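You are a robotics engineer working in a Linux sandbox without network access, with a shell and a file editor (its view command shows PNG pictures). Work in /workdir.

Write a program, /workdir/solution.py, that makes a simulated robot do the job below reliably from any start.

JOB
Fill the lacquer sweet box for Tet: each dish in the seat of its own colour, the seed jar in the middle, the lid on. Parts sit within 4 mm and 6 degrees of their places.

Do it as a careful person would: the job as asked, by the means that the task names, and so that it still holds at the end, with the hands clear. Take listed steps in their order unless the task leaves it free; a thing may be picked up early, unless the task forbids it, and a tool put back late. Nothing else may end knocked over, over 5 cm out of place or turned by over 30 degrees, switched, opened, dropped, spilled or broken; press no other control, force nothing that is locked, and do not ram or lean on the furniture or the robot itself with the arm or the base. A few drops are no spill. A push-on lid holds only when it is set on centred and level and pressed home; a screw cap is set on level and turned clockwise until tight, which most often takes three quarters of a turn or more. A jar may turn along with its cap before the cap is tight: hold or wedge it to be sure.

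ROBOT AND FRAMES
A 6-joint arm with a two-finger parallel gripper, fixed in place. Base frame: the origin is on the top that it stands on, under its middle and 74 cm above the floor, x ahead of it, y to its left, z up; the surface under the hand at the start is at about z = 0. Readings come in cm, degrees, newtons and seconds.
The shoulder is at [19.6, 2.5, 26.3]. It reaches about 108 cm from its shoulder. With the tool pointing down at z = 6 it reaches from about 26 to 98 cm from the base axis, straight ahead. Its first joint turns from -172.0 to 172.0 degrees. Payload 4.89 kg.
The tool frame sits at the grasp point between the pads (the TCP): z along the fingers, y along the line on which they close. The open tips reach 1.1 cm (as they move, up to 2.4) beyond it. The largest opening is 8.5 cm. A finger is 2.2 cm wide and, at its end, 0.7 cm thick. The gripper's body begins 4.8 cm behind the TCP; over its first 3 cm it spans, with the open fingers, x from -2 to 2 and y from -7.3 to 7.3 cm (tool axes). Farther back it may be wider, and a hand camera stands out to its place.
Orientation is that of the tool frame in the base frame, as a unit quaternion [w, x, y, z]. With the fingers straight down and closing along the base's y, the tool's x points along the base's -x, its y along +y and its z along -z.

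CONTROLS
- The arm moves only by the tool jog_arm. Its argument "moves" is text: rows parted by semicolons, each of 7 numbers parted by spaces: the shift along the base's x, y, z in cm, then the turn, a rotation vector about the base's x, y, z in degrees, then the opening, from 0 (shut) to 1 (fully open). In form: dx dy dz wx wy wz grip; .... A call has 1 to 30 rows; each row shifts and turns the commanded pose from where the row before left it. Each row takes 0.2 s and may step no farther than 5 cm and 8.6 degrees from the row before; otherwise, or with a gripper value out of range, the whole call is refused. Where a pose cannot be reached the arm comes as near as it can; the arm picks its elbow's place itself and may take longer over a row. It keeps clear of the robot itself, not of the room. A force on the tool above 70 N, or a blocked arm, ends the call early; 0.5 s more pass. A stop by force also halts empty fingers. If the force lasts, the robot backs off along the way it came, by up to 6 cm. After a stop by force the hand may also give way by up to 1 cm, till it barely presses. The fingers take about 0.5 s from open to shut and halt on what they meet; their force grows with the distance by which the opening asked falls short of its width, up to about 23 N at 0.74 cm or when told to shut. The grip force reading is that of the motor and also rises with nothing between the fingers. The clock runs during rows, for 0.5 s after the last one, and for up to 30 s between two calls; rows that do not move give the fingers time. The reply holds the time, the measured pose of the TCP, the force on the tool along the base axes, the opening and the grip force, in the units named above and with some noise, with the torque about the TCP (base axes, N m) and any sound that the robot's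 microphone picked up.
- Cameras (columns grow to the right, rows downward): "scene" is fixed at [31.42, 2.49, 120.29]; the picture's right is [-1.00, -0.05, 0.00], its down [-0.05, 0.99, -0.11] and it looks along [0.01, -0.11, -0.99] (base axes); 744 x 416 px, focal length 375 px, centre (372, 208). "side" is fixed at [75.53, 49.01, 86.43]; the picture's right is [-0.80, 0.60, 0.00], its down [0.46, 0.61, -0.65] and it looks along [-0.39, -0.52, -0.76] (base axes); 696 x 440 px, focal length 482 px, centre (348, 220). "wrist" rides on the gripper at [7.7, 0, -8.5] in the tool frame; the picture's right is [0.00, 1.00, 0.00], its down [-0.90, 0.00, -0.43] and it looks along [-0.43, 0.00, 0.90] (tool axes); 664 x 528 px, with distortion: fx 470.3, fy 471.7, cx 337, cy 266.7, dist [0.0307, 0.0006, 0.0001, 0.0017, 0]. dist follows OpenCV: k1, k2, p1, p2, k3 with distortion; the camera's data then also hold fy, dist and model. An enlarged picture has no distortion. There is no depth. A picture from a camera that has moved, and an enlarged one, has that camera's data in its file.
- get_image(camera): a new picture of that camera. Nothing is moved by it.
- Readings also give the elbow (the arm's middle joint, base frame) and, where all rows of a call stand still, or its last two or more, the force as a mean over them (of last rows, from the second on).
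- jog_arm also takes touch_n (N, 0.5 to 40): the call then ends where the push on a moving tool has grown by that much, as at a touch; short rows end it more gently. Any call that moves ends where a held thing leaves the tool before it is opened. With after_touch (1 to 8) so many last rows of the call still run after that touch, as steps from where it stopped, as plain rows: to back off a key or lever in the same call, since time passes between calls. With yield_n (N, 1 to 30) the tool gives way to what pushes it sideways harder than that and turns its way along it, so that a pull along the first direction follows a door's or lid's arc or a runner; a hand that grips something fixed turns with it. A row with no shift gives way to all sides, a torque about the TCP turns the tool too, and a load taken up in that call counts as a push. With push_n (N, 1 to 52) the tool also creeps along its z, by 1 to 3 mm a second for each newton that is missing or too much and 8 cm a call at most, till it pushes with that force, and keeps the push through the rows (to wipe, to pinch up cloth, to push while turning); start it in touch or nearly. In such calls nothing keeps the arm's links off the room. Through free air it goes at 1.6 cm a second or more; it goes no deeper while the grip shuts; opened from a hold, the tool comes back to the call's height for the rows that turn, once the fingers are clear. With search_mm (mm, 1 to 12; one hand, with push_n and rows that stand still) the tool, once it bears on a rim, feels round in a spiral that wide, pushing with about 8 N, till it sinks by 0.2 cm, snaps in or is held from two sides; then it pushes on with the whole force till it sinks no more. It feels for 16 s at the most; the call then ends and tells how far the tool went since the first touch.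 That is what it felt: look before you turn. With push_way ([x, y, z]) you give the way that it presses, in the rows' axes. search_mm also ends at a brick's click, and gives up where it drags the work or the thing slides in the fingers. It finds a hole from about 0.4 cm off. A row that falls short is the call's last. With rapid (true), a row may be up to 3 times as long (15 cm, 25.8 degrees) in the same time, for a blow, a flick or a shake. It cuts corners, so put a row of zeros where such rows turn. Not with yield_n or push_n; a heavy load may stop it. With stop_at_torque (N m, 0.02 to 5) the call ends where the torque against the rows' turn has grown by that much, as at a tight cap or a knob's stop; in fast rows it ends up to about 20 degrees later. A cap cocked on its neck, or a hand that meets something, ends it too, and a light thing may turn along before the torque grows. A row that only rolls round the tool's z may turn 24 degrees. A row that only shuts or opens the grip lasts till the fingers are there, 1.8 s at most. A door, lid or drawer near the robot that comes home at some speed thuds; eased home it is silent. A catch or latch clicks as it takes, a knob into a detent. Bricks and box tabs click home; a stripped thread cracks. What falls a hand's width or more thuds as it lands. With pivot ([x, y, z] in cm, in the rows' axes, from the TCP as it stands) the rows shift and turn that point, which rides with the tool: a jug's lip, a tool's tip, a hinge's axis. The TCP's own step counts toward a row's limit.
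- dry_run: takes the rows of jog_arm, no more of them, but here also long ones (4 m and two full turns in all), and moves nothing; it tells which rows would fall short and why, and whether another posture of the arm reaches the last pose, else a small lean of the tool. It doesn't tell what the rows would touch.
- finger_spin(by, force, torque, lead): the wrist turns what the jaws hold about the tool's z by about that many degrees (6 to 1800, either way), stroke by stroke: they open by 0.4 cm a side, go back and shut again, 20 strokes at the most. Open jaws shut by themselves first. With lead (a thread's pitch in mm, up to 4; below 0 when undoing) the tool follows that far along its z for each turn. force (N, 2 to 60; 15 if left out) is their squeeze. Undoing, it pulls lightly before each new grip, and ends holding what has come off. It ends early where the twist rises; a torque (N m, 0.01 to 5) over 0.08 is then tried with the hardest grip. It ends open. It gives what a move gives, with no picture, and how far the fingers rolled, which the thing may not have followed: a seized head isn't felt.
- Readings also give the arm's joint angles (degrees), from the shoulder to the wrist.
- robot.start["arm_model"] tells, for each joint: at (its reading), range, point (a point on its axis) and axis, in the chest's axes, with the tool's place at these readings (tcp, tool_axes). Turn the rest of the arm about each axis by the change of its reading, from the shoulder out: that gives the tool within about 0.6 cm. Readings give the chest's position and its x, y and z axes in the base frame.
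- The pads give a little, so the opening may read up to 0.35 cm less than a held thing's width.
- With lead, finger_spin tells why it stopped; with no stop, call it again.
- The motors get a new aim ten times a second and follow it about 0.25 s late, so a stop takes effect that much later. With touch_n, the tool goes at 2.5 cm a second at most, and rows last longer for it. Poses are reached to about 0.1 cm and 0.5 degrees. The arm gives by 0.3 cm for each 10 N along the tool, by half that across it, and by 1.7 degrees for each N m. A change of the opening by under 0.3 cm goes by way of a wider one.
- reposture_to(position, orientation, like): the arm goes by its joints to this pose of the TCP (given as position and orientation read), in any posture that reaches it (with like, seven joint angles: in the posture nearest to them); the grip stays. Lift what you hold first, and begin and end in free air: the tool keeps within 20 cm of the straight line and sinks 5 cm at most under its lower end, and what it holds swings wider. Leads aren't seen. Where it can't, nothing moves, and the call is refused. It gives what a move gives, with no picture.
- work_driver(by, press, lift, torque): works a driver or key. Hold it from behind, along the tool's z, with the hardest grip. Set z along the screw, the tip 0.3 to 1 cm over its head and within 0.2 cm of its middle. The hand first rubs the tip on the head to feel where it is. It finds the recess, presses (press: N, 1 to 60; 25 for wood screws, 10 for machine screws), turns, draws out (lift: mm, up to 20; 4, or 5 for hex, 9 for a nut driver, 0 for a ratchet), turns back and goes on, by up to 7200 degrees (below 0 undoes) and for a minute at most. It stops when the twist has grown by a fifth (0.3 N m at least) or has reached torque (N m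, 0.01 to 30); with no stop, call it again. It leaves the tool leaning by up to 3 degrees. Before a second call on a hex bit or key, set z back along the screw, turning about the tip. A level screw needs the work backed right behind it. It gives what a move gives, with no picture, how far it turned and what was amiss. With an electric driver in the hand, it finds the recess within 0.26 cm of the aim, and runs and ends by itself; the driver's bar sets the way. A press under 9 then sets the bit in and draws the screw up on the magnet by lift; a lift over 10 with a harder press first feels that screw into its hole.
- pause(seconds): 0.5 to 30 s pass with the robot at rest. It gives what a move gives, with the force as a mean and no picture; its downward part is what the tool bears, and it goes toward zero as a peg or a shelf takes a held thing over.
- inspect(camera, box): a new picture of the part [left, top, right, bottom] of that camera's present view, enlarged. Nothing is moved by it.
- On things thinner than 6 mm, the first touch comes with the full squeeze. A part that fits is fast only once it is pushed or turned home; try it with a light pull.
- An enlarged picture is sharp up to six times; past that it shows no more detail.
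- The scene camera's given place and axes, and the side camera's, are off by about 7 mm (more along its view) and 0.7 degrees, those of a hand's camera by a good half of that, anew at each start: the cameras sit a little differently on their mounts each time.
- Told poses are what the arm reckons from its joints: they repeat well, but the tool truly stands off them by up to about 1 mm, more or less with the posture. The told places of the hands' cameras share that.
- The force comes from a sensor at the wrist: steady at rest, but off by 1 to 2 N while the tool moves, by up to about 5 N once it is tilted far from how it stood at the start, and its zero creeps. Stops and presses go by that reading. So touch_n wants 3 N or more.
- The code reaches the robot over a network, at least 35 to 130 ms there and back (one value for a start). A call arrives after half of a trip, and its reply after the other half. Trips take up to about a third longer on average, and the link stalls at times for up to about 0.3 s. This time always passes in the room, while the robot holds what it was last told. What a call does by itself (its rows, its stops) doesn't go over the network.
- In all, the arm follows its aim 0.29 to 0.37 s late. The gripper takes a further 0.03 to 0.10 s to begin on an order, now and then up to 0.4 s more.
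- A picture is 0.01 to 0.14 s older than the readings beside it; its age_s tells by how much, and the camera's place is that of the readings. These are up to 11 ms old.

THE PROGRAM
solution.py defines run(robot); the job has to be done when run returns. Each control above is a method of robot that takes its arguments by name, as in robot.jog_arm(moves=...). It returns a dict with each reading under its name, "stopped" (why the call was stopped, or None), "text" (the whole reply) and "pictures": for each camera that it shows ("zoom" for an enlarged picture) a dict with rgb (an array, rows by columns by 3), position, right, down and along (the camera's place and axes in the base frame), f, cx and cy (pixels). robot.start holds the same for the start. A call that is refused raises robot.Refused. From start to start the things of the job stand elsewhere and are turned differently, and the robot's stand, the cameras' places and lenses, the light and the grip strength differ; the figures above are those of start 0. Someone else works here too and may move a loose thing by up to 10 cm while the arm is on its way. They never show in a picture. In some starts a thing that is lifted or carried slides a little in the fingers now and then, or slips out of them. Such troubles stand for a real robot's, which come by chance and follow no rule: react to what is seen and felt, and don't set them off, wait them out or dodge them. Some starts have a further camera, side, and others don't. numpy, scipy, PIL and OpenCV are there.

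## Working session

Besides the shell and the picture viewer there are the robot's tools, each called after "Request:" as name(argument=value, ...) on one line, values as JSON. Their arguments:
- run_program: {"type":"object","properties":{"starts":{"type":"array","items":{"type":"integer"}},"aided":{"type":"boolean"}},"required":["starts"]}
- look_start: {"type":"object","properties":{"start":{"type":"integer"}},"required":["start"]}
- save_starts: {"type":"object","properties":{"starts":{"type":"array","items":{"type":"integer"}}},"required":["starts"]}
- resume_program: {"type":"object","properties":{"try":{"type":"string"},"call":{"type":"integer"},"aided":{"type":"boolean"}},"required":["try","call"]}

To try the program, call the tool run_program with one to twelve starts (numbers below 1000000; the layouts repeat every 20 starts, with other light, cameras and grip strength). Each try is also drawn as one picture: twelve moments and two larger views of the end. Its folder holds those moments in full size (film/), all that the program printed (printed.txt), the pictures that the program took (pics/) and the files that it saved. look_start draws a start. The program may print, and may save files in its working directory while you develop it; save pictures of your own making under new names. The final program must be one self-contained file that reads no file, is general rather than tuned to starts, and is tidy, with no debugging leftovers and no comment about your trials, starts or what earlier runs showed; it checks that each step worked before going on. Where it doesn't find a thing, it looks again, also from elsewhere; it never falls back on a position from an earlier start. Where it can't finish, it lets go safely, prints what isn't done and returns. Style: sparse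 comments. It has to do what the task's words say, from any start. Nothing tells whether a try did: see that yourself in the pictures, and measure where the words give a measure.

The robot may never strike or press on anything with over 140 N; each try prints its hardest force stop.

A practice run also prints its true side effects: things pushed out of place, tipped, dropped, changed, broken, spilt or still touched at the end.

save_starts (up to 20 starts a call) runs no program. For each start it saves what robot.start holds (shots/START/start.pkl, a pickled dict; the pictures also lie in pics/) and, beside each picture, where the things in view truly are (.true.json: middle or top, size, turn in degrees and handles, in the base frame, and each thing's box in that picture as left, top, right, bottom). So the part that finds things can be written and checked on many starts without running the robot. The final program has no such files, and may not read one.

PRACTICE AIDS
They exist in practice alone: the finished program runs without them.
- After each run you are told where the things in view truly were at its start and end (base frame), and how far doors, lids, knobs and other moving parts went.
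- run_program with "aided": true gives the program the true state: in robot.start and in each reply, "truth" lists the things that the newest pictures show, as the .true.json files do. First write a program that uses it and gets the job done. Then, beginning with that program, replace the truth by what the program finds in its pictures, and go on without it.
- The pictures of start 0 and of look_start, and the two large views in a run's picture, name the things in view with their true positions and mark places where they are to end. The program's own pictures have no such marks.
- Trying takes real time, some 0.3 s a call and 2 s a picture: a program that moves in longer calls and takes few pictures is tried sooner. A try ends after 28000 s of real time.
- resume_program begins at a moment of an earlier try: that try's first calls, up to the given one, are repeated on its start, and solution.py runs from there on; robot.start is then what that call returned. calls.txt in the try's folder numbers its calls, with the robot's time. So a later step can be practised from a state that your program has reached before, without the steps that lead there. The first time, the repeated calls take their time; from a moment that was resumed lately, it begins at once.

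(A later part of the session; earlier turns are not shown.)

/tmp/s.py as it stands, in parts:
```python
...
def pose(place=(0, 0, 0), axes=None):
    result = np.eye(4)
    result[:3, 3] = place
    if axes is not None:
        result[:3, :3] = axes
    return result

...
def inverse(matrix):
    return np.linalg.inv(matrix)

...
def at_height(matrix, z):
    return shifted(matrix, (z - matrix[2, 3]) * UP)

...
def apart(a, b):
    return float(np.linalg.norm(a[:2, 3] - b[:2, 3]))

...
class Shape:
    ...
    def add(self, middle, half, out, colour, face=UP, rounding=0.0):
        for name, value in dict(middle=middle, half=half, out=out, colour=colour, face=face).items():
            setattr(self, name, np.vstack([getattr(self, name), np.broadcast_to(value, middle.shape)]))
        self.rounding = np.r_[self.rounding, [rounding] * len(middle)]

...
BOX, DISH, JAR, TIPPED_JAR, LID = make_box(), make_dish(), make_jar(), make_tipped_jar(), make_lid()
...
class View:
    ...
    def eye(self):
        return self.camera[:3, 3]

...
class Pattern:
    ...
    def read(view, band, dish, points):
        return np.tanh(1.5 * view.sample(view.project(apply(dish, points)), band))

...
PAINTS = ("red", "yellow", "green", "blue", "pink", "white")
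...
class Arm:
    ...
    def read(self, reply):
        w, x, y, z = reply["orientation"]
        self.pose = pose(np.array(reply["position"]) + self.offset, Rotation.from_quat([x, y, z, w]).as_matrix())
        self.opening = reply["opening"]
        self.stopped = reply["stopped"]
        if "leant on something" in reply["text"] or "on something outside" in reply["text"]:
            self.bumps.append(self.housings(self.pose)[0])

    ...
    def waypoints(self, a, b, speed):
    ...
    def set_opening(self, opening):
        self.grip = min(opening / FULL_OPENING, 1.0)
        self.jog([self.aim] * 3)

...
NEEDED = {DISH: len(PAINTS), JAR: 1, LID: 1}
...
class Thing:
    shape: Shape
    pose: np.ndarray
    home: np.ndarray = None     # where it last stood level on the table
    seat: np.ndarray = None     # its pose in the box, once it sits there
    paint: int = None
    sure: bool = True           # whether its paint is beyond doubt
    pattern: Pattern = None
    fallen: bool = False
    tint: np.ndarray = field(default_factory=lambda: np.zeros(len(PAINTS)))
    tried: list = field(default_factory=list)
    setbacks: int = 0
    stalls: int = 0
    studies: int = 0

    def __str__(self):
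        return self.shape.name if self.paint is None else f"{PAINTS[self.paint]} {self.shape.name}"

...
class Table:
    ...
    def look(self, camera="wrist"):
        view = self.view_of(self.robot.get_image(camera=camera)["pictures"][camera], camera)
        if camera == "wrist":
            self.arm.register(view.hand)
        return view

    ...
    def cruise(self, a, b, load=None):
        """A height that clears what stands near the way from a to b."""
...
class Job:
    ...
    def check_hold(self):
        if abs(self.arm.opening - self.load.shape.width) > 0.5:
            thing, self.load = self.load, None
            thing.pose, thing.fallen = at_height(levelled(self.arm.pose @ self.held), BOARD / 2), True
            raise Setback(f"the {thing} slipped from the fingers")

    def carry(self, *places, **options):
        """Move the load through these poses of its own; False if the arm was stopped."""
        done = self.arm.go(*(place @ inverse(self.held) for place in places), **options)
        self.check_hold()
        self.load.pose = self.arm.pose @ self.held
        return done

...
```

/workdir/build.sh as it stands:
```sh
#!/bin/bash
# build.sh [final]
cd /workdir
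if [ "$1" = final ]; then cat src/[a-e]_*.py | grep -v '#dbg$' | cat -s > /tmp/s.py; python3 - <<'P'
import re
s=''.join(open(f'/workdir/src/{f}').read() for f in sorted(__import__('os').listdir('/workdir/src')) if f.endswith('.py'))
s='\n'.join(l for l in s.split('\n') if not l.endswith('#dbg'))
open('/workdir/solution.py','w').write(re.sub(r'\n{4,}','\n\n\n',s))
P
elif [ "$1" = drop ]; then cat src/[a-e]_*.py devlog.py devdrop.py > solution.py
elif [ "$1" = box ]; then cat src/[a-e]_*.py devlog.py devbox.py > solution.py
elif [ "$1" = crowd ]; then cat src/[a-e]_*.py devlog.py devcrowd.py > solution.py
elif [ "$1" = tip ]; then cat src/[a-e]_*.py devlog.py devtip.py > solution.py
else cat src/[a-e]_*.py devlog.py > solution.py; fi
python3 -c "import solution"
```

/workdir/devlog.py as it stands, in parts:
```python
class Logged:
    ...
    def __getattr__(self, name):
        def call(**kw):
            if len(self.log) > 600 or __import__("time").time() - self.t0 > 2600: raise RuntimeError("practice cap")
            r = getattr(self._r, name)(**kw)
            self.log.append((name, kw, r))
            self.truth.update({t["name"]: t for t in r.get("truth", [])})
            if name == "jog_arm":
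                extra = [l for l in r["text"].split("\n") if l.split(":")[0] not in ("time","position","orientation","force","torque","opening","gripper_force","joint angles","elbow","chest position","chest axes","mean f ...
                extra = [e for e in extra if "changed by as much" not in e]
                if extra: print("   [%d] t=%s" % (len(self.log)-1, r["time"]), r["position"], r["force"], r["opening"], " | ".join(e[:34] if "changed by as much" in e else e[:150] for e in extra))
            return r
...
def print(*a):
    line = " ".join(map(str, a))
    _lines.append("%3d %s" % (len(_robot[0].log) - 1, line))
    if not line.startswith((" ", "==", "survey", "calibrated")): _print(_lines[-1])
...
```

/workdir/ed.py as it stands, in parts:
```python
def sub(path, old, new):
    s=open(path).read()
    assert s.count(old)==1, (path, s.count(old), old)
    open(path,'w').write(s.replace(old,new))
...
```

Request:
run_program(starts=[420,421,422,423,424,425,426,427,428,429])

```text
start 420: the program ran to its end; ended at 694 s after 358 calls; force stops 0; side effects: none; picture: runs/038_start420/film.png
truly, at the start (base frame, cm): lacquer sweet box middle [33.0, -8.0, 1.6], turned 90.0 degrees; blue sweet dish middle [56.5, -59.2, 1.8], turned -116.0 degrees; red sweet dish middle [48.7, -44.9, 1.8], turned -127.0 degrees; white sweet dish middle [52.7, -23.8, 1.8], turned -98.0 degrees; green sweet dish middle [19.8, -32.0, 2.6], turned -14.0 degrees; pink sweet dish middle [17.5, -50.0, 2.6], turned -2.0 degrees; yellow sweet dish middle [32.0, -30.8, 2.6], turned 108.0 degrees; seed jar middle [51.8, 11.6, 2.8], turned 96.0 degrees; lacquer lid middle [31.6, 26.6, 5.4], turned 89.0 degrees; bamboo board middle [27.5, -40.8, 0.6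], turned 85.0 degrees
truly, at the end (base frame, cm): lacquer sweet box middle [33.0, -8.0, 1.6], turned 90.0 degrees; blue sweet dish middle [26.8, -8.0, 3.4], turned -90.0 degrees; red sweet dish middle [39.3, -8.0, 3.4], turned 90.0 degrees; white sweet dish middle [36.0, -13.5, 3.4], turned 30.0 degrees; green sweet dish middle [29.8, -2.6, 3.4], turned -151.0 degrees; pink sweet dish middle [29.9, -13.5, 3.4], turned -30.0 degrees; yellow sweet dish middle [36.1, -2.5, 3.4], turned 150.0 degrees; seed jar middle [32.9, -8.0, 4.4], turned -84.0 degrees; lacquer lid middle [33.0, -8.0, 6.2], turned -150.0 degrees; bamboo board middle [27.5, -40.8, 0.6], turned 85.0 degrees; bamboo board middle [30.4, 23.1, 0.6], turned 89.0 degrees
truly, parts that move: racket key slides from 0 (shut) to 2 (open) mm: -0 at the start, -0 to -0 on the way, -0 at the end
the yellow dish is not where it was
The box is filled and closed.

start 421: the program ran to its end; ended at 628 s after 337 calls; force stops 0; side effects: none; picture: runs/038_start421/film.png
truly, at the start (base frame, cm): lacquer sweet box middle [33.0, -8.0, 1.6], turned 90.0 degrees; blue sweet dish middle [51.5, -49.1, 1.8], turned 168.0 degrees; red sweet dish middle [52.2, -38.6, 1.8], turned 178.0 degrees; white sweet dish middle [55.0, -23.3, 1.8], turned 110.0 degrees; green sweet dish middle [21.2, -53.4, 2.6], turned -129.0 degrees; pink sweet dish middle [18.0, -39.8, 2.6], turned -163.0 degrees; yellow sweet dish middle [28.2, -33.0, 2.6], turned -92.0 degrees; seed jar middle [48.1, -1.0, 2.8], turned 8.0 degrees; lacquer lid middle [31.3, 27.0, 5.4], turned 83.0 degrees; bamboo board middle [27.4, -43.5, 0.6], turned 88.0 degrees
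truly, at the end (base frame, cm): lacquer sweet box middle [33.0, -8.0, 1.6], turned 90.0 degrees; blue sweet dish middle [26.7, -8.0, 3.4], turned -90.0 degrees; red sweet dish middle [39.2, -8.0, 3.4], turned 90.0 degrees; white sweet dish middle [36.2, -13.4, 3.4], turned 30.0 degrees; green sweet dish middle [29.9, -2.7, 3.4], turned -150.0 degrees; pink sweet dish middle [29.9, -13.3, 3.4], turned -30.0 degrees; yellow sweet dish middle [36.1, -2.6, 3.4], turned 150.0 degrees; seed jar middle [33.0, -7.9, 4.4], turned 69.0 degrees; lacquer lid middle [32.9, -8.0, 6.2], turned -150.0 degrees; bamboo board middle [29.7, 23.6, 0.6], turned 83.0 degrees; bamboo board middle [27.4, -43.5, 0.6], turned 88.0 degrees
truly, parts that move: racket key slides from 0 (shut) to 2 (open) mm: -0 at the start, -0 to -0 on the way, -0 at the end
The box is filled and closed.

start 422: the program ran to its end; ended at 654 s after 336 calls; force stops 0; side effects: none; picture: runs/038_start422/film.png
truly, at the start (base frame, cm): lacquer sweet box middle [35.4, -7.9, 1.6], turned 11.0 degrees; blue sweet dish middle [34.0, -50.9, 2.6], turned 94.0 degrees; red sweet dish middle [46.4, -35.9, 1.8], turned 82.0 degrees; white sweet dish middle [32.4, -29.9, 2.6], turned 94.0 degrees; green sweet dish middle [24.1, -53.0, 2.6], turned 152.0 degrees; pink sweet dish middle [24.7, -41.0, 2.6], turned 94.0 degrees; yellow sweet dish middle [18.5, -31.1, 2.6], turned 169.0 degrees; seed jar middle [47.7, 12.3, 2.8], turned -162.0 degrees; lacquer lid middle [27.2, 27.0, 5.4], turned 90.0 degrees; bamboo board middle [26.0, 23.5, 0.6], turned 90.0 degrees
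truly, at the end (base frame, cm): lacquer sweet box middle [35.4, -7.9, 1.6], turned 11.0 degrees; blue sweet dish middle [34.2, -1.8, 3.4], turned -169.0 degrees; red sweet dish middle [36.6, -14.1, 3.4], turned 10.0 degrees; white sweet dish middle [30.7, -12.0, 3.4], turned -49.0 degrees; green sweet dish middle [40.1, -3.9, 3.4], turned 131.0 degrees; pink sweet dish middle [29.5, -5.8, 3.4], turned -109.0 degrees; yellow sweet dish middle [41.3, -10.0, 3.4], turned 71.0 degrees; seed jar middle [35.3, -8.0, 4.4], turned 59.0 degrees; lacquer lid middle [35.3, -8.0, 6.2], turned -109.0 degrees; bamboo board middle [26.0, 23.5, 0.6], turned 90.0 degrees; bamboo board middle [24.2, -41.0, 0.6], turned 94.0 degrees
The box is filled and closed.

start 423: the program ran to its end; ended at 590 s after 322 calls; force stops 0; side effects: none; picture: runs/038_start423/film.png
truly, at the start (base frame, cm): lacquer sweet box middle [32.4, -47.2, 1.6], turned 89.0 degrees; blue sweet dish middle [50.5, -86.8, 1.8], turned -56.0 degrees; red sweet dish middle [37.0, -83.1, 2.6], turned -91.0 degrees; white sweet dish middle [37.2, -72.6, 2.6], turned 89.0 degrees; green sweet dish middle [25.9, -71.2, 2.6], turned -157.0 degrees; pink sweet dish middle [24.2, -91.0, 2.6], turned -74.0 degrees; yellow sweet dish middle [51.5, -60.3, 1.8], turned 39.0 degrees; seed jar middle [50.1, -48.1, 2.8], turned 11.0 degrees; lacquer lid middle [33.1, -17.8, 5.4], turned -1.0 degrees; bamboo board middle [29.2, -15.0, 0.6], turned 93.0 degrees
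truly, at the end (base frame, cm): lacquer sweet box middle [32.4, -47.2, 1.6], turned 89.0 degrees; blue sweet dish middle [26.1, -47.2, 3.4], turned -91.0 degrees; red sweet dish middle [38.7, -47.3, 3.4], turned 89.0 degrees; white sweet dish middle [35.5, -52.8, 3.4], turned 29.0 degrees; green sweet dish middle [29.4, -41.8, 3.4], turned -152.0 degrees; pink sweet dish middle [29.1, -52.6, 3.4], turned -32.0 degrees; yellow sweet dish middle [35.7, -41.9, 3.4], turned 149.0 degrees; seed jar middle [32.4, -47.3, 4.4], turned 11.0 degrees; lacquer lid middle [32.5, -47.4, 6.2], turned -151.0 degrees; bamboo board middle [29.2, -15.0, 0.6], turned 93.0 degrees; bamboo board middle [28.0, -82.9, 0.6], turned 89.0 degrees
truly, parts that move: racket key slides from 0 (shut) to 2 (open) mm: -0 at the start, -0 to -0 on the way, -0 at the end
the red dish slipped from the fingers
The box is filled and closed.

start 424: the program ran to its end; ended at 744 s after 391 calls; force stops 0; side effects: none; picture: runs/038_start424/film.png
truly, at the start (base frame, cm): lacquer sweet box middle [33.0, -8.0, 1.6], turned 90.0 degrees; blue sweet dish middle [50.4, -32.3, 1.8], turned -5.0 degrees; red sweet dish middle [49.3, -42.5, 1.8], turned 102.0 degrees; white sweet dish middle [21.7, -30.0, 2.6], turned -6.0 degrees; green sweet dish middle [23.2, -51.3, 2.6], turned 122.0 degrees; pink sweet dish middle [34.0, -39.4, 2.6], turned -171.0 degrees; yellow sweet dish middle [31.2, -29.1, 2.6], turned -92.0 degrees; seed jar middle [18.5, 19.5, 3.6], turned 138.0 degrees; lacquer lid middle [39.3, 27.6, 5.4], turned -10.0 degrees; bamboo board middle [30.3, -39.6, 0.6], turned 88.0 degrees; racket charging dock middle [7.0, -64.0, 30.1], turned -180.0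 degrees
truly, at the end (base frame, cm): lacquer sweet box middle [33.0, -8.0, 1.6], turned 90.0 degrees; blue sweet dish middle [26.7, -8.0, 3.4], turned -90.0 degrees; red sweet dish middle [39.2, -7.9, 3.4], turned 90.0 degrees; white sweet dish middle [36.2, -13.4, 3.4], turned 30.0 degrees; green sweet dish middle [29.8, -2.5, 3.4], turned -150.0 degrees; pink sweet dish middle [29.9, -13.4, 3.4], turned -30.0 degrees; yellow sweet dish middle [36.0, -2.5, 3.4], turned 150.0 degrees; seed jar middle [33.0, -7.9, 4.4], turned 108.0 degrees; lacquer lid middle [33.1, -8.0, 6.2], turned 150.0 degrees; bamboo board middle [30.3, -39.6, 0.6], turned 88.0 degrees; bamboo board middle [27.3, 25.0, 0.6], turned 78.0 degrees
truly, parts that move: racket key slides from 0 (shut) to 2 (open) mm: -0 at the start, -0 to -0 on the way, -0 at the end
the green dish is not where it was
The box is filled and closed.

start 425: the program ran to its end; ended at 619 s after 333 calls; force stops 0; side effects: none; picture: runs/038_start425/film.png
truly, at the start (base frame, cm): lacquer sweet box middle [44.8, 1.9, 1.6], turned -165.0 degrees; blue sweet dish middle [44.0, -35.4, 2.3], turned -55.0 degrees; red sweet dish middle [55.9, -23.1, 1.8], turned 100.0 degrees; white sweet dish middle [17.9, -26.2, 2.6], turned 136.0 degrees; green sweet dish middle [29.0, -45.1, 2.6], turned -167.0 degrees; pink sweet dish middle [28.9, -32.4, 2.6], turned 105.0 degrees; yellow sweet dish middle [35.8, -21.5, 2.6], turned 132.0 degrees; seed jar middle [51.2, 23.3, 2.8], turned 117.0 degrees; lacquer lid middle [32.2, 37.0, 5.4], turned 90.0 degrees; bamboo board middle [28.4, -32.5, 0.6], turned 105.0 degrees
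truly, at the end (base frame, cm): lacquer sweet box middle [44.8, 1.9, 1.6], turned -165.0 degrees; blue sweet dish middle [46.3, -4.1, 3.4], turned 14.0 degrees; red sweet dish middle [43.2, 7.9, 3.4], turned -165.0 degrees; white sweet dish middle [49.2, 6.2, 3.4], turned 135.0 degrees; green sweet dish middle [40.3, -2.5, 3.4], turned -45.0 degrees; pink sweet dish middle [50.9, 0.2, 3.4], turned 75.0 degrees; yellow sweet dish middle [38.8, 3.5, 3.4], turned -106.0 degrees; seed jar middle [44.8, 1.9, 4.4], turned 72.0 degrees; lacquer lid middle [44.7, 1.9, 6.2], turned -45.0 degrees; bamboo board middle [31.0, 33.5, 0.6], turned 90.0 degrees; bamboo board middle [28.4, -32.5, 0.6], turned 105.0 degrees
truly, parts that move: racket key slides from 0 (shut) to 2 (open) mm: -0 at the start, -0 to -0 on the way, -0 at the end
The box is filled and closed.

start 426: the program ran to its end; ended at 590 s after 321 calls; force stops 0; side effects: none; picture: runs/038_start426/film.png
truly, at the start (base frame, cm): lacquer sweet box middle [32.2, -19.8, 1.6], turned 95.0 degrees; blue sweet dish middle [34.0, -63.8, 2.6], turned 4.0 degrees; red sweet dish middle [37.1, -51.7, 2.6], turned -82.0 degrees; white sweet dish middle [17.9, -47.5, 2.6], turned 95.0 degrees; green sweet dish middle [19.2, -61.1, 2.6], turned 166.0 degrees; pink sweet dish middle [28.7, -53.0, 2.6], turned 98.0 degrees; yellow sweet dish middle [51.1, -48.4, 1.8], turned -36.0 degrees; seed jar middle [52.9, -4.0, 2.8], turned 128.0 degrees; lacquer lid middle [34.1, 19.7, 5.4], turned 104.0 degrees; bamboo board middle [28.2, -53.0, 0.6], turned 98.0 degrees
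truly, at the end (base frame, cm): lacquer sweet box middle [32.2, -19.8, 1.6], turned 95.0 degrees; blue sweet dish middle [25.9, -20.3, 3.4], turned -84.0 degrees; red sweet dish middle [38.4, -19.4, 3.4], turned 96.0 degrees; white sweet dish middle [35.9, -25.0, 3.4], turned 35.0 degrees; green sweet dish middle [28.6, -14.7, 3.4], turned -145.0 degrees; pink sweet dish middle [29.6, -25.5, 3.4], turned -25.0 degrees; yellow sweet dish middle [34.9, -14.2, 3.4], turned 155.0 degrees; seed jar middle [32.1, -19.9, 4.4], turned 13.0 degrees; lacquer lid middle [32.1, -20.0, 6.2], turned -145.0 degrees; bamboo board middle [28.2, -53.0, 0.6], turned 98.0 degrees; bamboo board middle [28.1, 16.4, 0.6], turned 88.0 degrees
truly, parts that move: racket key slides from 0 (shut) to 2 (open) mm: -0 at the start, -0 to -0 on the way, -0 at the end
The box is filled and closed.

start 427: the program ran to its end; ended at 754 s after 416 calls; force stops 0; side effects: none; picture: runs/038_start427/film.png
truly, at the start (base frame, cm): lacquer sweet box middle [32.4, -8.8, 1.6], turned 87.0 degrees; blue sweet dish middle [51.6, -40.0, 1.8], turned -22.0 degrees; red sweet dish middle [47.8, -52.3, 2.1], turned -13.0 degrees; white sweet dish middle [43.7, -27.2, 2.6], turned 14.0 degrees; green sweet dish middle [27.8, -52.3, 2.6], turned -147.0 degrees; pink sweet dish middle [31.5, -39.5, 2.6], turned 90.0 degrees; yellow sweet dish middle [21.6, -31.6, 2.6], turned -161.0 degrees; seed jar middle [59.6, 3.1, 2.8], turned 110.0 degrees; lacquer lid middle [29.3, 27.0, 5.4], turned 86.0 degrees; bamboo board middle [31.0, -39.5, 0.6], turned 90.0 degrees
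truly, at the end (base frame, cm): lacquer sweet box middle [32.4, -8.8, 1.6], turned 87.0 degrees; blue sweet dish middle [43.2, -19.1, 2.7], turned 20.0 degrees; red sweet dish middle [38.7, -9.1, 3.4], turned 87.0 degrees; white sweet dish middle [26.1, -8.5, 3.4], turned -93.0 degrees; green sweet dish middle [29.6, -3.2, 3.4], turned -153.0 degrees; pink sweet dish middle [29.2, -14.1, 3.4], turned -32.0 degrees; yellow sweet dish middle [35.7, -3.4, 3.4], turned 147.0 degrees; seed jar middle [59.6, 3.1, 2.8], turned 110.0 degrees; lacquer lid middle [29.3, 27.0, 5.4], turned 86.0 degrees; bamboo board middle [31.0, -39.5, 0.6], turned 90.0 degrees; bamboo board middle [27.8, 23.6, 0.6], turned 86.0 degrees
truly, parts that move: racket key slides from 0 (shut) to 2 (open) mm: -0 at the start, -0 to -0 on the way, -0 at the end
the blue dish slipped from the fingers
the blue dish is not where it was
Not in place: white dish, jar, lid

start 428: the program ran to its end; ended at 548 s after 317 calls; force stops 0; side effects: none; picture: runs/038_start428/film.png
truly, at the start (base frame, cm): lacquer sweet box middle [41.4, -7.5, 1.6], turned -170.0 degrees; blue sweet dish middle [50.4, -50.8, 1.8], turned -38.0 degrees; red sweet dish middle [36.1, -31.5, 2.6], turned 4.0 degrees; white sweet dish middle [52.4, -36.3, 1.8], turned 117.0 degrees; green sweet dish middle [26.5, -50.5, 2.6], turned -99.0 degrees; pink sweet dish middle [28.1, -40.1, 2.6], turned 81.0 degrees; yellow sweet dish middle [19.4, -32.7, 2.6], turned -109.0 degrees; seed jar middle [47.1, 12.6, 2.8], turned 148.0 degrees; lacquer lid middle [29.4, 27.1, 5.4], turned 86.0 degrees; bamboo board middle [27.6, -40.0, 0.6], turned 81.0 degrees
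truly, at the end (base frame, cm): lacquer sweet box middle [41.4, -7.5, 1.6], turned -170.0 degrees; blue sweet dish middle [42.3, -13.8, 3.4], turned 10.0 degrees; red sweet dish middle [40.3, -1.4, 3.4], turned -170.0 degrees; white sweet dish middle [46.1, -3.5, 3.4], turned 130.0 degrees; green sweet dish middle [36.5, -11.6, 3.4], turned -50.0 degrees; pink sweet dish middle [47.2, -9.6, 3.4], turned 70.0 degrees; yellow sweet dish middle [35.6, -5.4, 3.4], turned -110.0 degrees; seed jar middle [41.4, -7.6, 4.4], turned 97.0 degrees; lacquer lid middle [41.3, -7.6, 6.2], turned -50.0 degrees; bamboo board middle [28.9, 25.2, 0.6], turned 91.0 degrees; bamboo board middle [27.6, -40.1, 0.6], turned 81.0 degrees
truly, parts that move: racket key slides from 0 (shut) to 2 (open) mm: -0 at the start, -0 to -0 on the way, -0 at the end
The box is filled and closed.

start 429: the program ran to its end; ended at 547 s after 305 calls; force stops 0; side effects: none; picture: runs/038_start429/film.png
truly, at the start (base frame, cm): lacquer sweet box middle [28.3, 17.3, 1.6], turned 134.0 degrees; blue sweet dish middle [60.2, -4.9, 2.6], turned 152.0 degrees; red sweet dish middle [63.8, 5.6, 1.8], turned 129.0 degrees; white sweet dish middle [55.6, 19.3, 1.8], turned -104.0 degrees; green sweet dish middle [79.6, -2.6, 1.8], turned -17.0 degrees; pink sweet dish middle [52.5, -17.8, 2.6], turned 54.0 degrees; yellow sweet dish middle [39.4, -9.4, 2.6], turned -79.0 degrees; seed jar middle [38.9, 44.3, 2.8], turned 7.0 degrees; lacquer lid middle [3.7, 41.9, 5.4], turned 135.0 degrees
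truly, at the end (base frame, cm): lacquer sweet box middle [28.3, 17.3, 1.6], turned 134.0 degrees; blue sweet dish middle [23.8, 12.9, 3.4], turned -45.0 degrees; red sweet dish middle [32.7, 21.7, 3.4], turned 134.0 degrees; white sweet dish middle [34.3, 15.7, 3.4], turned 75.0 degrees; green sweet dish middle [22.2, 19.0, 3.4], turned -105.0 degrees; pink sweet dish middle [29.8, 11.1, 3.4], turned 15.0 degrees; yellow sweet dish middle [26.6, 23.3, 3.4], turned -165.0 degrees; seed jar middle [28.2, 17.3, 4.4], turned -129.0 degrees; lacquer lid middle [28.2, 17.3, 6.2], turned -106.0 degrees; bamboo board middle [49.0, -6.1, 0.6], turned 138.0 degrees; bamboo board middle [5.3, 38.5, 0.6], turned 135.0 degrees
The box is filled and closed.
```

View /workdir/runs/038_start427/film.png

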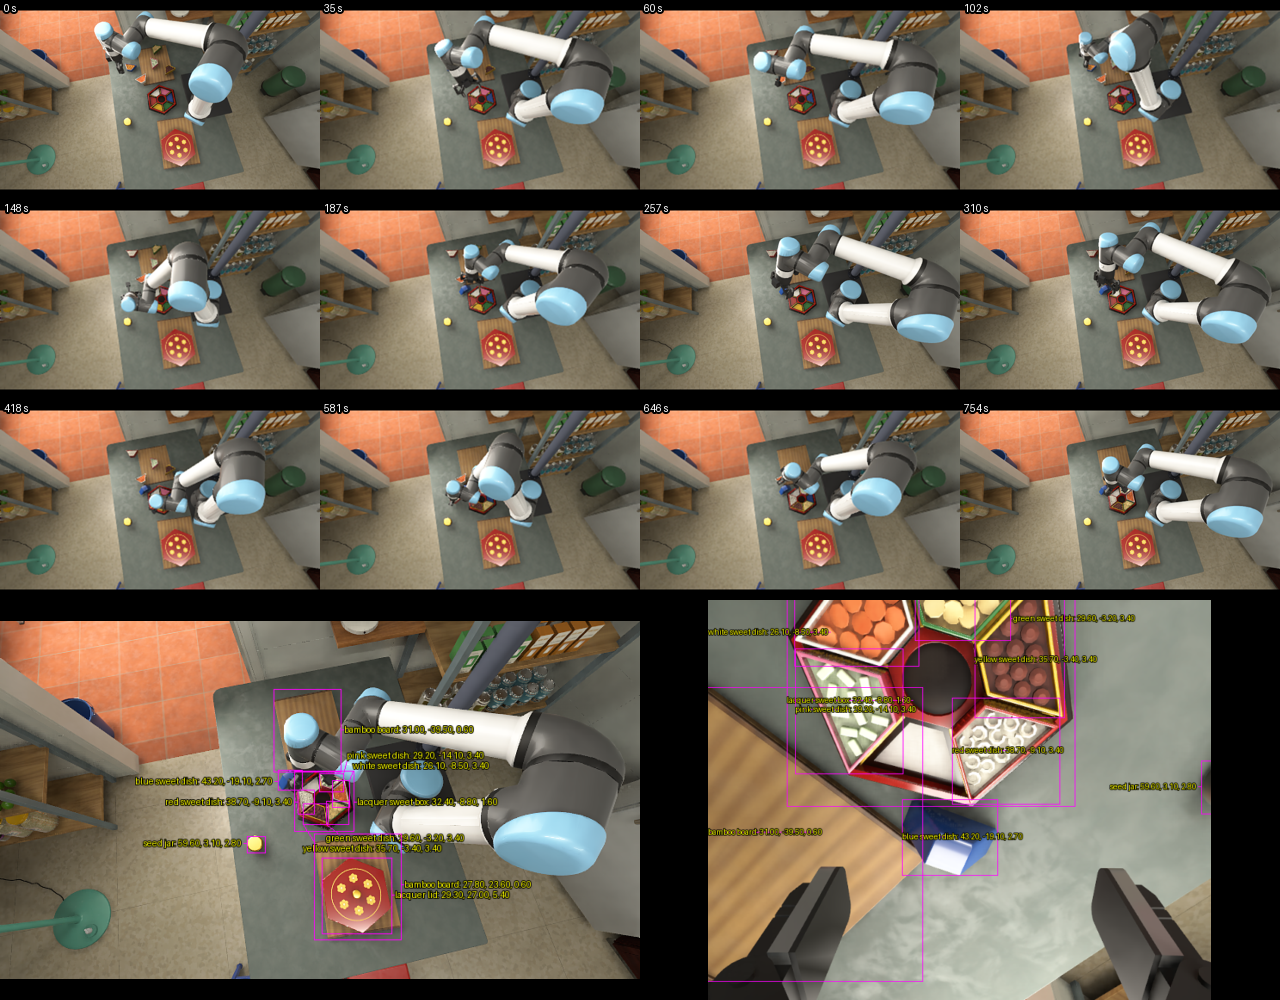

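```bash
cd /workdir && cat runs/038_start427/printed.txt; cut -c1-130 runs/038_start427/calls.txt | sed -n 1,200p; ls runs/038_start427/pics | wc -l; cat dev.py t43.py
```

```text
the blue dish slipped from the fingers
the blue dish is not where it was
Not in place: white dish, jar, lid
1 0.1 s get_image
2 0.7 s inspect
3 0.9 s inspect
4 3.9 s jog_arm
5 7.8 s jog_arm
6 7.9 s get_image
7 13.4 s jog_arm
8 13.5 s get_image
9 17.6 s jog_arm
10 17.6 s get_image
11 21.8 s jog_arm
12 25.5 s jog_arm
13 25.6 s get_image
14 30.1 s jog_arm
15 30.2 s get_image
16 35.0 s jog_arm
17 35.0 s get_image
18 35.3 s inspect
19 41.4 s jog_arm
20 41.5 s get_image
21 41.7 s inspect
22 47.5 s jog_arm
23 47.6 s get_image
24 49.8 s inspect
25 49.9 s inspect
26 53.5 s jog_arm
27 53.5 s get_image
28 55.8 s inspect
29 56.0 s inspect
30 56.1 s inspect
31 56.3 s inspect
32 56.4 s inspect
33 56.5 s inspect
34 60.2 s jog_arm
35 60.2 s get_image
36 62.4 s inspect
37 62.5 s inspect
38 62.7 s inspect
39 62.8 s inspect
40 66.3 s jog_arm
41 66.3 s get_image
42 73.8 s jog_arm
43 73.8 s get_image
44 75.9 s jog_arm
45 76.0 s get_image
46 78.7 s jog_arm
47 78.8 s get_image
48 81.1 s jog_arm
49 81.2 s get_image
50 83.5 s jog_arm
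51 83.6 s get_image
52 89.0 s jog_arm
53 89.0 s get_image
54 89.8 s inspect
55 90.0 s dry_run
56 93.8 s jog_arm
57 93.8 s get_image
58 94.9 s dry_run
59 95.0 s dry_run
60 99.1 s jog_arm
61 102.2 s jog_arm
62 102.3 s get_image
63 104.3 s jog_arm
64 107.1 s jog_arm
65 108.8 s jog_arm
66 110.1 s jog_arm
67 110.2 s get_image
68 112.9 s jog_arm
69 114.4 s jog_arm
70 114.5 s get_image
71 117.1 s jog_arm
72 122.6 s jog_arm
73 125.2 s jog_arm
74 128.5 s jog_arm
75 130.0 s jog_arm
76 132.3 s jog_arm
77 133.4 s jog_arm
78 138.9 s jog_arm
79 139.0 s get_image
80 139.8 s dry_run
81 145.3 s jog_arm
82 148.4 s jog_arm
83 148.5 s get_image
84 150.6 s jog_arm
85 153.4 s jog_arm
86 155.2 s jog_arm
87 156.4 s jog_arm
88 156.5 s get_image
89 159.4 s jog_arm
90 160.9 s jog_arm
91 160.9 s get_image
92 163.5 s jog_arm
93 167.9 s jog_arm
94 172.5 s jog_arm
95 172.5 s get_image
96 177.1 s jog_arm
97 177.2 s get_image
98 181.9 s jog_arm
99 182.0 s get_image
100 186.7 s jog_arm
101 186.8 s get_image
102 195.8 s jog_arm
103 195.8 s get_image
104 198.1 s inspect
105 201.7 s jog_arm
106 201.7 s get_image
107 203.9 s get_image
108 206.3 s get_image
109 208.9 s inspect
110 209.0 s inspect
111 209.1 s inspect
112 212.7 s jog_arm
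113 212.8 s get_image
114 214.9 s inspect
115 218.6 s jog_arm
116 218.7 s get_image
117 220.8 s inspect
118 221.0 s inspect
119 224.8 s jog_arm
120 224.8 s get_image
121 227.0 s get_image
122 229.7 s inspect
123 229.8 s inspect
124 229.9 s get_image
125 232.6 s inspect
126 232.8 s inspect
127 232.9 s inspect
128 236.3 s jog_arm
129 236.3 s get_image
130 244.1 s jog_arm
131 249.4 s jog_arm
132 249.4 s get_image
133 255.0 s jog_arm
134 255.1 s get_image
135 257.2 s get_image
136 259.7 s inspect
137 259.8 s get_image
138 262.2 s inspect
139 262.3 s inspect
140 262.4 s inspect
141 266.0 s jog_arm
142 266.1 s get_image
143 268.3 s inspect
144 268.4 s inspect
145 272.0 s jog_arm
146 272.1 s get_image
147 274.2 s inspect
148 274.4 s inspect
149 274.5 s inspect
150 274.6 s inspect
151 274.8 s inspect
152 278.4 s jog_arm
153 278.4 s get_image
154 280.5 s inspect
155 280.6 s inspect
156 280.8 s get_image
157 283.2 s inspect
158 283.4 s get_image
159 286.0 s inspect
160 286.1 s inspect
161 286.3 s inspect
162 289.4 s jog_arm
163 289.5 s get_image
164 291.7 s inspect
165 297.1 s jog_arm
166 302.2 s jog_arm
167 302.2 s get_image
168 307.9 s jog_arm
169 307.9 s get_image
170 310.0 s get_image
171 312.6 s inspect
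172 312.7 s get_image
173 315.2 s inspect
174 315.4 s inspect
175 315.5 s inspect
176 319.1 s jog_arm
177 319.1 s get_image
178 321.2 s inspect
179 324.8 s jog_arm
180 324.9 s get_image
181 327.1 s inspect
182 327.2 s inspect
183 327.3 s inspect
184 327.5 s inspect
185 327.6 s inspect
186 331.2 s jog_arm
187 331.2 s get_image
188 333.3 s inspect
189 333.4 s inspect
190 333.6 s inspect
191 333.7 s inspect
192 333.9 s get_image
193 336.4 s get_image
194 339.1 s inspect
195 339.2 s inspect
196 339.3 s inspect
197 342.7 s jog_arm
198 342.8 s get_image
199 351.3 s jog_arm
200 351.4 s get_image
368
import pickle, json, glob, time, sys
exec(''.join(open(f).read() for f in sorted(glob.glob('/workdir/src/[a-d]_*.py'))))
np.set_printoptions(precision=2,suppress=True,linewidth=200)
def truth_pose(t):
    c=t['centre'];z=c[2]-t['size'][2]/2
    return upright(c[0],c[1],z,t['yaw']-90)
def shape_of(n): return DISH if 'dish' in n else BOX if 'sweet box' in n else JAR if 'jar' in n else LID if 'lid' in n else None
def draw(im,view,shape,m,col=(255,255,0)):
    for a,b,f in zip(apply(m,shape.middle-shape.half*.6),apply(m,shape.middle+shape.half*.6),shape.face@m[:3,:3].T):
        if (view.eye-a)@f>0: cv2.line(im,*[tuple(np.round(view.project(q)*16).astype(int).tolist()) for q in (a,b)],col,1,cv2.LINE_AA,4)
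def bgr(view): return np.ascontiguousarray(np.clip(view.rgb,0,255).astype(np.uint8)[:,:,::-1])
def start(s):
    d=pickle.load(open(f'/workdir/shots/{s}/start.pkl','rb'));T={}
    for f in glob.glob(f'/workdir/shots/{s}/pics/*.true.json'):
        for t in json.load(open(f))['things']: T[t['name']]=t
    return d,T
def loadlog(path):
    log=pickle.load(open(glob.glob(f'/workdir/runs/{path}/log.pkl')[0],'rb'));out=[];op=8.5;T={}
    for i,(n,kw,r) in enumerate(log):
        op=r.get('opening',op);T={**T,**{t['name']:t for t in r.get('truth',[])}}
        for cam,p in r.get('pictures',{}).items(): out.append(dict(i=i,cam=cam,pic=p,opening=op,truth=T,fresh=[t['name'] for t in r.get('truth',[])]))
    return log,out
def tile(ims,cols,path='/workdir/pics/t.png',sc=1):
    ims=[cv2.resize(im,None,fx=sc,fy=sc,interpolation=cv2.INTER_AREA) if sc!=1 else im for im in ims]
    h=max(i.shape[0] for i in ims);w=max(i.shape[1] for i in ims)
    ims=[np.pad(i,((0,h-i.shape[0]),(0,w-i.shape[1]),(0,0))) for i in ims]
    while len(ims)%cols: ims.append(ims[0]*0)
    cv2.imwrite(path,np.vstack([np.hstack(ims[i:i+cols]) for i in range(0,len(ims),cols)]))
def label(im,t): cv2.putText(im,str(t),(4,16),0,.55,(0,255,255),1,cv2.LINE_AA);return im
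def mount_of(path):
    import re
    import os
    f=f'/workdir/runs/{path}/trace.txt'
    l=[x for x in open(f if os.path.exists(f) else f.replace('trace','printed')) if 'calibrated' in x][-1]
    a,b=[np.array(x.split(),float) for x in re.findall(r'\[(.*?)\]',l)];return step_pose(a),step_pose(b)
def replay(path):
    log,P=loadlog(path);box,mount=mount_of(path)
    return log,{p['i']:(View(p['pic'],mount,p['opening']) if p['cam'] in('wrist','zoom') else View(p['pic']),p['truth']) for p in P},box
import pickle,sys,numpy as np
log=pickle.load(open(f'runs/{sys.argv[1]}/log.pkl','rb'))
for i in range(int(sys.argv[2]),int(sys.argv[3])+1):
    n,kw,r=log[i]
    if n!='jog_arm': continue
    rows=np.array([x.split() for x in kw['moves'].split(';')],float)
    ex=[l for l in r['text'].split('\n') if l.split(':')[0] not in ("time","position","orientation","force","torque","opening","gripper_force","joint angles","elbow","chest position","chest axes","mean force","joints allow a turn about the tool's z of")]
    print(i,len(rows),rows[:,:3].sum(0).round(2),kw.get('touch_n'),r['time'],r['position'],r['force'],r['opening'],'|',r['stopped'],'|',[e for e in ex if str(r['stopped']) not in e])
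```

```bash
cd /workdir && cat devdrop.py devtip.py ed.py; python3 - <<'P'
import json,glob
f=sorted(glob.glob('shots/0/pics/*.true.json'))[0]
d=json.load(open(f));print(d.keys());print([t for t in d['things'] if 'dish' in t['name']][0])
P
grep -l "slipped" runs/*/printed.txt | while read f; do echo "$f: $(grep -h 'slipped\|Not in place\|filled' $f | sed 's/^ *[0-9]* //' | tr '\n' ';')"; done; sed -n '/^def search/,/^class Profiles/p' src/b_vision.py src/a_geometry.py | head -50
```

```text
_insert, _dropped = Job.insert, set()
_rng = np.random.default_rng()
def _drop_insert(self, seat):
    thing = self.load
    if str(thing) in _dropped or thing.shape is DISH:
        return _insert(self, seat)
    _dropped.add(str(thing))
    goal, start = self.table.box @ seat, self.load.pose
    at = self.arm.path(self.arm.pose, goal @ inverse(self.held))
    share = _rng.uniform(0.6 if thing.shape is LID else 0.75, 0.98)
    place = levelled(at(share) @ self.held)
    self.carry_over(place)
    print("DROP", thing, "%.2f" % share, pose_step(inverse(self.table.box) @ self.load.pose))
    self.arm.set_opening(8.5)
    self.check_hold()
Job.insert = _drop_insert

del NEEDED[DISH]; del NEEDED[LID]
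_rng = np.random.default_rng()
_work = Job.work
def _tip_work(self):
    table = self.table
    table.find_box(); table.find_box = lambda: None
    table.survey(); table.surveys = 4
    for round_ in range(2):
        jar = table.all(JAR)[0]
        jar.seat = None; jar.setbacks = 0; jar.tried.clear(); self.blocked.clear()
        views = table.revisit(jar)
        if not views: return
        if round_ == 0: home = jar.pose
        for _ in range(60):
            goal = upright(*(home[:2, 3] + _rng.normal(0, 2, 2)), home[2, 3], _rng.uniform(0, 360)) @ ON_SIDE
            global tipped
            keep, tipped = tipped, lambda m: False
            move = self.reachable(self.moves(jar, jar.pose, goal))
            tipped = keep
            if move: break
        else: return
        self.approach(jar, move, views); self.pick(jar, move); self.set_down(move.goal)
        if round_ != 1:
            views = table.revisit(jar)
            for _ in range(60):
                goal = upright(*(home[:2, 3] + _rng.normal(0, 2, 2)), home[2, 3], _rng.uniform(0, 360)) @ ON_SIDE
                move = views and self.reachable(self.moves(jar, jar.pose, goal))
                if move:
                    self.approach(jar, move, views); self.pick(jar, move); self.set_down(move.goal); break
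        print("TIPPED", pose_step(jar.pose)[:3], "cap towards %.0f" % angle_of(jar.pose[:2, 2]))
        jar.pose, jar.fallen = upright(*(jar.pose[:2, 3] + _rng.normal(0, 4, 2)), 0.4, 0), True
        jar.tried.clear()
        _work(self)
        print("RESULT", self.undone()[-2:])
        if jar.seat is None: return
Job.work = _tip_work
def sub(path, old, new):
    s=open(path).read()
    assert s.count(old)==1, (path, s.count(old), old)
    open(path,'w').write(s.replace(old,new))
def between(path, a, b, new):
    s=open(path).read()
    i=s.index(a); j=s.index(b,i)
    open(path,'w').write(s[:i]+new+s[j:])
A,B,C,D,J=('src/'+n+'.py' for n in ('a_geometry','b_vision','c_arm','d_table','e_job'))
dict_keys(['time_s', 'things'])
{'name': 'blue sweet dish', 'centre': [56.5, -59.2, 1.8], 'size': [9.7, 5.3, 3.6], 'yaw': -116.0, 'tilt': 0, 'foot_top_z': [0.0, 3.6], 'box': [293, 47, 318, 75]}
runs/012_start2/printed.txt: the blue dish slipped from the fingers;The box is filled and closed.;
runs/012_start4/printed.txt: the white dish slipped from the fingers;Not in place: blue dish, jar, lid;
runs/014_start1/printed.txt: the pink dish slipped from the fingers;The box is filled and closed.;
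runs/014_start14/printed.txt: the white dish slipped from the fingers;The box is filled and closed.;
runs/017_start17/printed.txt: the lid slipped from the fingers;The box is filled and closed.;
runs/017_start18/printed.txt: the red dish slipped from the fingers;the red dish slipped from the fingers;the red dish slipped from the fingers;Not in place: green dish, jar, lid;
runs/017_start2/printed.txt: the pink dish slipped from the fingers;The box is filled and closed.;
runs/019_start13/printed.txt: the green dish slipped from the fingers;the yellow dish slipped from the fingers;the red dish slipped from the fingers;Not in place: red dish, jar, lid;
runs/019_start15/printed.txt: the blue dish slipped from the fingers;the red dish slipped from the fingers;Not in place: red dish, blue dish, pink dish, white dish, jar, lid;
runs/019_start8/printed.txt: the green dish slipped from the fingers;the blue dish slipped from the fingers;the pink dish slipped from the fingers;Not in place: pink dish, jar, lid;
runs/020_start0/printed.txt: the jar slipped from the fingers;the lid slipped from the fingers;The box is filled and closed.;
runs/020_start10/printed.txt: the jar slipped from the fingers;the lid slipped from the fingers;The box is filled and closed.;
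runs/020_start4/printed.txt: the blue dish slipped from the fingers;the yellow dish slipped from the fingers;the jar slipped from the fingers;the jar slipped from the fingers;Not in place: jar, lid;
runs/020_start9/printed.txt: the jar slipped from the fingers;Not in place: jar, lid;
runs/023_start5/printed.txt: the jar slipped from the fingers;Not in place: red dish, yellow dish, green dish, blue dish, pink dish, white dish, jar, lid;
runs/024_start101/printed.txt: the blue dish slipped from the fingers;The box is filled and closed.;
runs/025_start1/printed.txt: the jar slipped from the fingers;The box is filled and closed.;
runs/028_start104/printed.txt: the jar slipped from the fingers;The box is filled and closed.;
runs/028_start105/printed.txt: the white dish slipped from the fingers;The box is filled and closed.;
runs/031_start13/printed.txt: the yellow dish slipped from the fingers;The box is filled and closed.;
runs/031_start17/printed.txt: the lid slipped from the fingers;The box is filled and closed.;
runs/031_start2/printed.txt: the blue dish slipped from the fingers;Not in place: blue dish, pink dish, jar, lid;
runs/035_start404/printed.txt: the white dish slipped from the fingers;The box is filled and closed.;
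runs/036_start412/printed.txt: the pink dish slipped from the fingers;The box is filled and closed.;
runs/036_start416/printed.txt: the blue dish slipped from the fingers;The box is filled and closed.;
runs/036_start417/printed.txt: the blue dish slipped from the fingers;the red dish slipped from the fingers;The box is filled and closed.;
runs/036_start419/printed.txt: the white dish slipped from the fingers;The box is filled and closed.;
runs/038_start423/printed.txt: the red dish slipped from the fingers;The box is filled and closed.;
runs/038_start427/printed.txt: the blue dish slipped from the fingers;Not in place: white dish, jar, lid;
def search(view, shape, centre, half, base, least, count):
    """Poses of the shape's outline that best match the edge directions, seen from above."""
    size = max(0.15, shape.radius / 36, half / 260)
    level = base + shape.level
    ticks = np.arange(-half - shape.radius, half + shape.radius, size)
    grid = lifted(np.stack(np.meshgrid(centre[0] + ticks, centre[1] + ticks), -1), level)
    pixels = view.project(grid)
    pixel = max(view.pixel_size(lifted(centre, level)), 0.02)
    smooth = cv2.GaussianBlur(view.rgb, (0, 0), max(0.1, 0.4 * size / pixel))
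    flat = np.sqrt(cv2.remap(smooth, pixels.astype(np.float32), None, cv2.INTER_LINEAR) + 8)
    valid = view.sees(grid) if view.fingers else view.inside(pixels)
    valid = cv2.erode(valid.astype(np.uint8), np.ones((3, 3), np.uint8))[..., None]
    gx, gy = (cv2.Sobel(flat, cv2.CV_32F, *order) / 8 * valid for order in ((1, 0), (0, 1)))
    xx, yy, xy = (cv2.GaussianBlur(m.sum(-1), (0, 0), 0.9) for m in (gx * gx, gy * gy, gx * gy))
    energy = xx + yy + 0.06
    channels = [cv2.GaussianBlur(m / energy, (0, 0), 0.7) for m in (xx - yy, 2 * xy)]

    points, angles = [], []
    for outline in shape.trace:
        for a, b in zip(outline, np.roll(outline, -1, 0)):
            n = int(np.linalg.norm(b - a) / size * 2) + 1
            points += list(a + (b - a) * (np.arange(n)[:, None] + 0.5) / n)
            angles += [np.arctan2(b[0] - a[0], a[1] - b[1])] * n
    reach = int(shape.radius / size) + 2
    best, best_yaw = np.full(energy.shape, -1.0, np.float32), np.zeros(energy.shape)
    for yaw in np.arange(0, shape.period or 1, 4 if shape.period == 360 else 3):
        cells = np.round(spun(points, yaw) / size).astype(int) + reach
        doubled = 2 * (np.array(angles) + np.radians(yaw))
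        score = 0
        for channel, weights in zip(channels, (np.cos(doubled), np.sin(doubled))):
            kernel = np.zeros((2 * reach + 1,) * 2, np.float32)
            np.add.at(kernel, (cells[:, 1], cells[:, 0]), weights / len(weights))
            score = score + cv2.filter2D(channel, -1, kernel, borderType=cv2.BORDER_CONSTANT)
        best_yaw[score > best] = yaw
        best = np.maximum(best, score)
    best[np.linalg.norm(grid[..., :2] - centre[:2], axis=-1) > half] = -1
    found = []
    while len(found) < count and best.max() > least:
        row, column = np.unravel_index(best.argmax(), best.shape)
        found.append((float(best.max()), upright(*grid[row, column, :2], base, best_yaw[row, column])))
        cv2.circle(best, (int(column), int(row)), int(0.5 * shape.radius / size), -1, -1)
    return found


class Profiles:
```

```bash
cd /workdir && ls runs/038_start427/pics | sed -n '1,400p' | grep png | awk -F_ '$1>=88 && $1<=104' | tr '\n' ' '; python3 - <<'P'
import cv2,glob,numpy as np
fs=[f for f in sorted(glob.glob('runs/038_start427/pics/*.png'))]
print([f.split('/')[-1] for f in fs[30:60]])
P
```

```text
098_wrist.png 104_wrist.png ['051_wrist.png', '054_wrist.png', '056_wrist.png', '058_wrist.png', '061_wrist.png', '063_wrist.png', '066_wrist.png', '067_zoom.png', '070_wrist.png', '077_wrist.png', '083_wrist.png', '086_wrist.png', '098_wrist.png', '104_wrist.png', '110_wrist.png', '113_wrist.png', '118_wrist.png', '121_wrist.png', '123_wrist.png', '126_wrist.png', '128_wrist.png', '129_zoom.png', '132_wrist.png', '133_scene.png', '134_side.png', '135_zoom.png', '136_zoom.png', '137_zoom.png', '139_wrist.png', '140_zoom.png']
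```

```bash
cd /workdir && cat > devdrop.py <<'P'

del NEEDED[JAR]; del NEEDED[LID]
_insert, _dropped = Job.insert, set()
_rng = np.random.default_rng()
def _drop_insert(self, seat):
    thing, arm, table = self.load, self.arm, self.table
    table.surveys = 4
    if str(thing) in _dropped:
        return _insert(self, seat)
    _dropped.add(str(thing))
    goal, start = table.box @ seat, self.load.pose
    z = max(table.cruise(arm.pose, goal @ inverse(self.held), thing), start[2, 3] + 1.5)
    self.carry(at_height(start, z), speed=0.35)
    poses = arm.waypoints(arm.aim, at_height(goal, z) @ inverse(self.held), 0.7)
    d = np.array([apart(p @ self.held, table.box) for p in poses])
    near = [i for i in range(len(poses)) if 7 < d[i] < 16]
    k = int(_rng.choice(near)) if near and _rng.random() < 0.6 else int(_rng.integers(len(poses)))
    poses = poses[:k + 1][:27] + [poses[min(k + 1, len(poses) - 1)]] * 2
    rows = arm.rows(arm.aim, poses)
    text = ";".join(" ".join(f"{v:.4f}" for v in (*row, 0.85 * (i >= min(k, 26) - 1))) for i, row in enumerate(rows))
    arm.read(arm.robot.jog_arm(moves=text)); arm.aim = arm.pose.copy()
    arm.set_opening(8.5)
    table.look()
    t = arm.robot.truth.get(str(thing).replace("dish", "sweet dish"))
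    print("DROP", thing, "at %.1f" % d[k], "z %.1f" % z, t and ("ends %.1f" % np.hypot(*(t["centre"][:2] - table.box[:2, 3])), "from tool %.1f" % np.hypot(*(t["centre"][:2] - (arm.pose @ self.held)[:2, 3])), t["centre"][2], "tilt", t["tilt"], t["foot_top_z"]))
    self.check_hold()
Job.insert = _drop_insert
P
sed -i 's/len(self.log) > 600/len(self.log) > 900/; s/self.t0 > 2600/self.t0 > 3000/' devlog.py
python3 - <<'P'
from ed import *
sub(D,'''    tint: np.ndarray = field(default_factory=lambda: np.zeros(len(PAINTS)))''','''    tint: np.ndarray = field(default_factory=lambda: 0.5 * np.eye(len(PAINTS))[PAINTS.index("white")])''')
P
grep -n "tint" src/*.py; ./build.sh drop
```

```text
src/d_table.py:27:    tint: np.ndarray = field(default_factory=lambda: 0.5 * np.eye(len(PAINTS))[PAINTS.index("white")])
src/d_table.py:368:            thing.tint = thing.tint + likeness(dish_colours(view, thing.pose, self.bodies(thing)))
src/d_table.py:400:                thing.tint = thing.tint / 2 + heir.tint
src/d_table.py:426:        scores = np.array([(dish.tint - dish.tint.max())[free] for dish in loose]).reshape(len(loose), len(free))
src/d_table.py:430:            dish.sure = margin > 0.4 and dish.tint[dish.paint] > 0.2 * (dish.tint.max() - 0.5)
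src/d_table.py:436:            dish = min(doubtful, key=lambda other: (other.studies, other.tint.max(), other.paint))
src/d_table.py:446:            print("STUDY", dish, dish.studies, dish.tint, "clear %.1f" % self.clearance(tool))  #dbg
src/e_job.py:377:        print("==", thing, thing.tint.round(2), thing.sure, self.versus(thing, thing.pose))  #dbg
```

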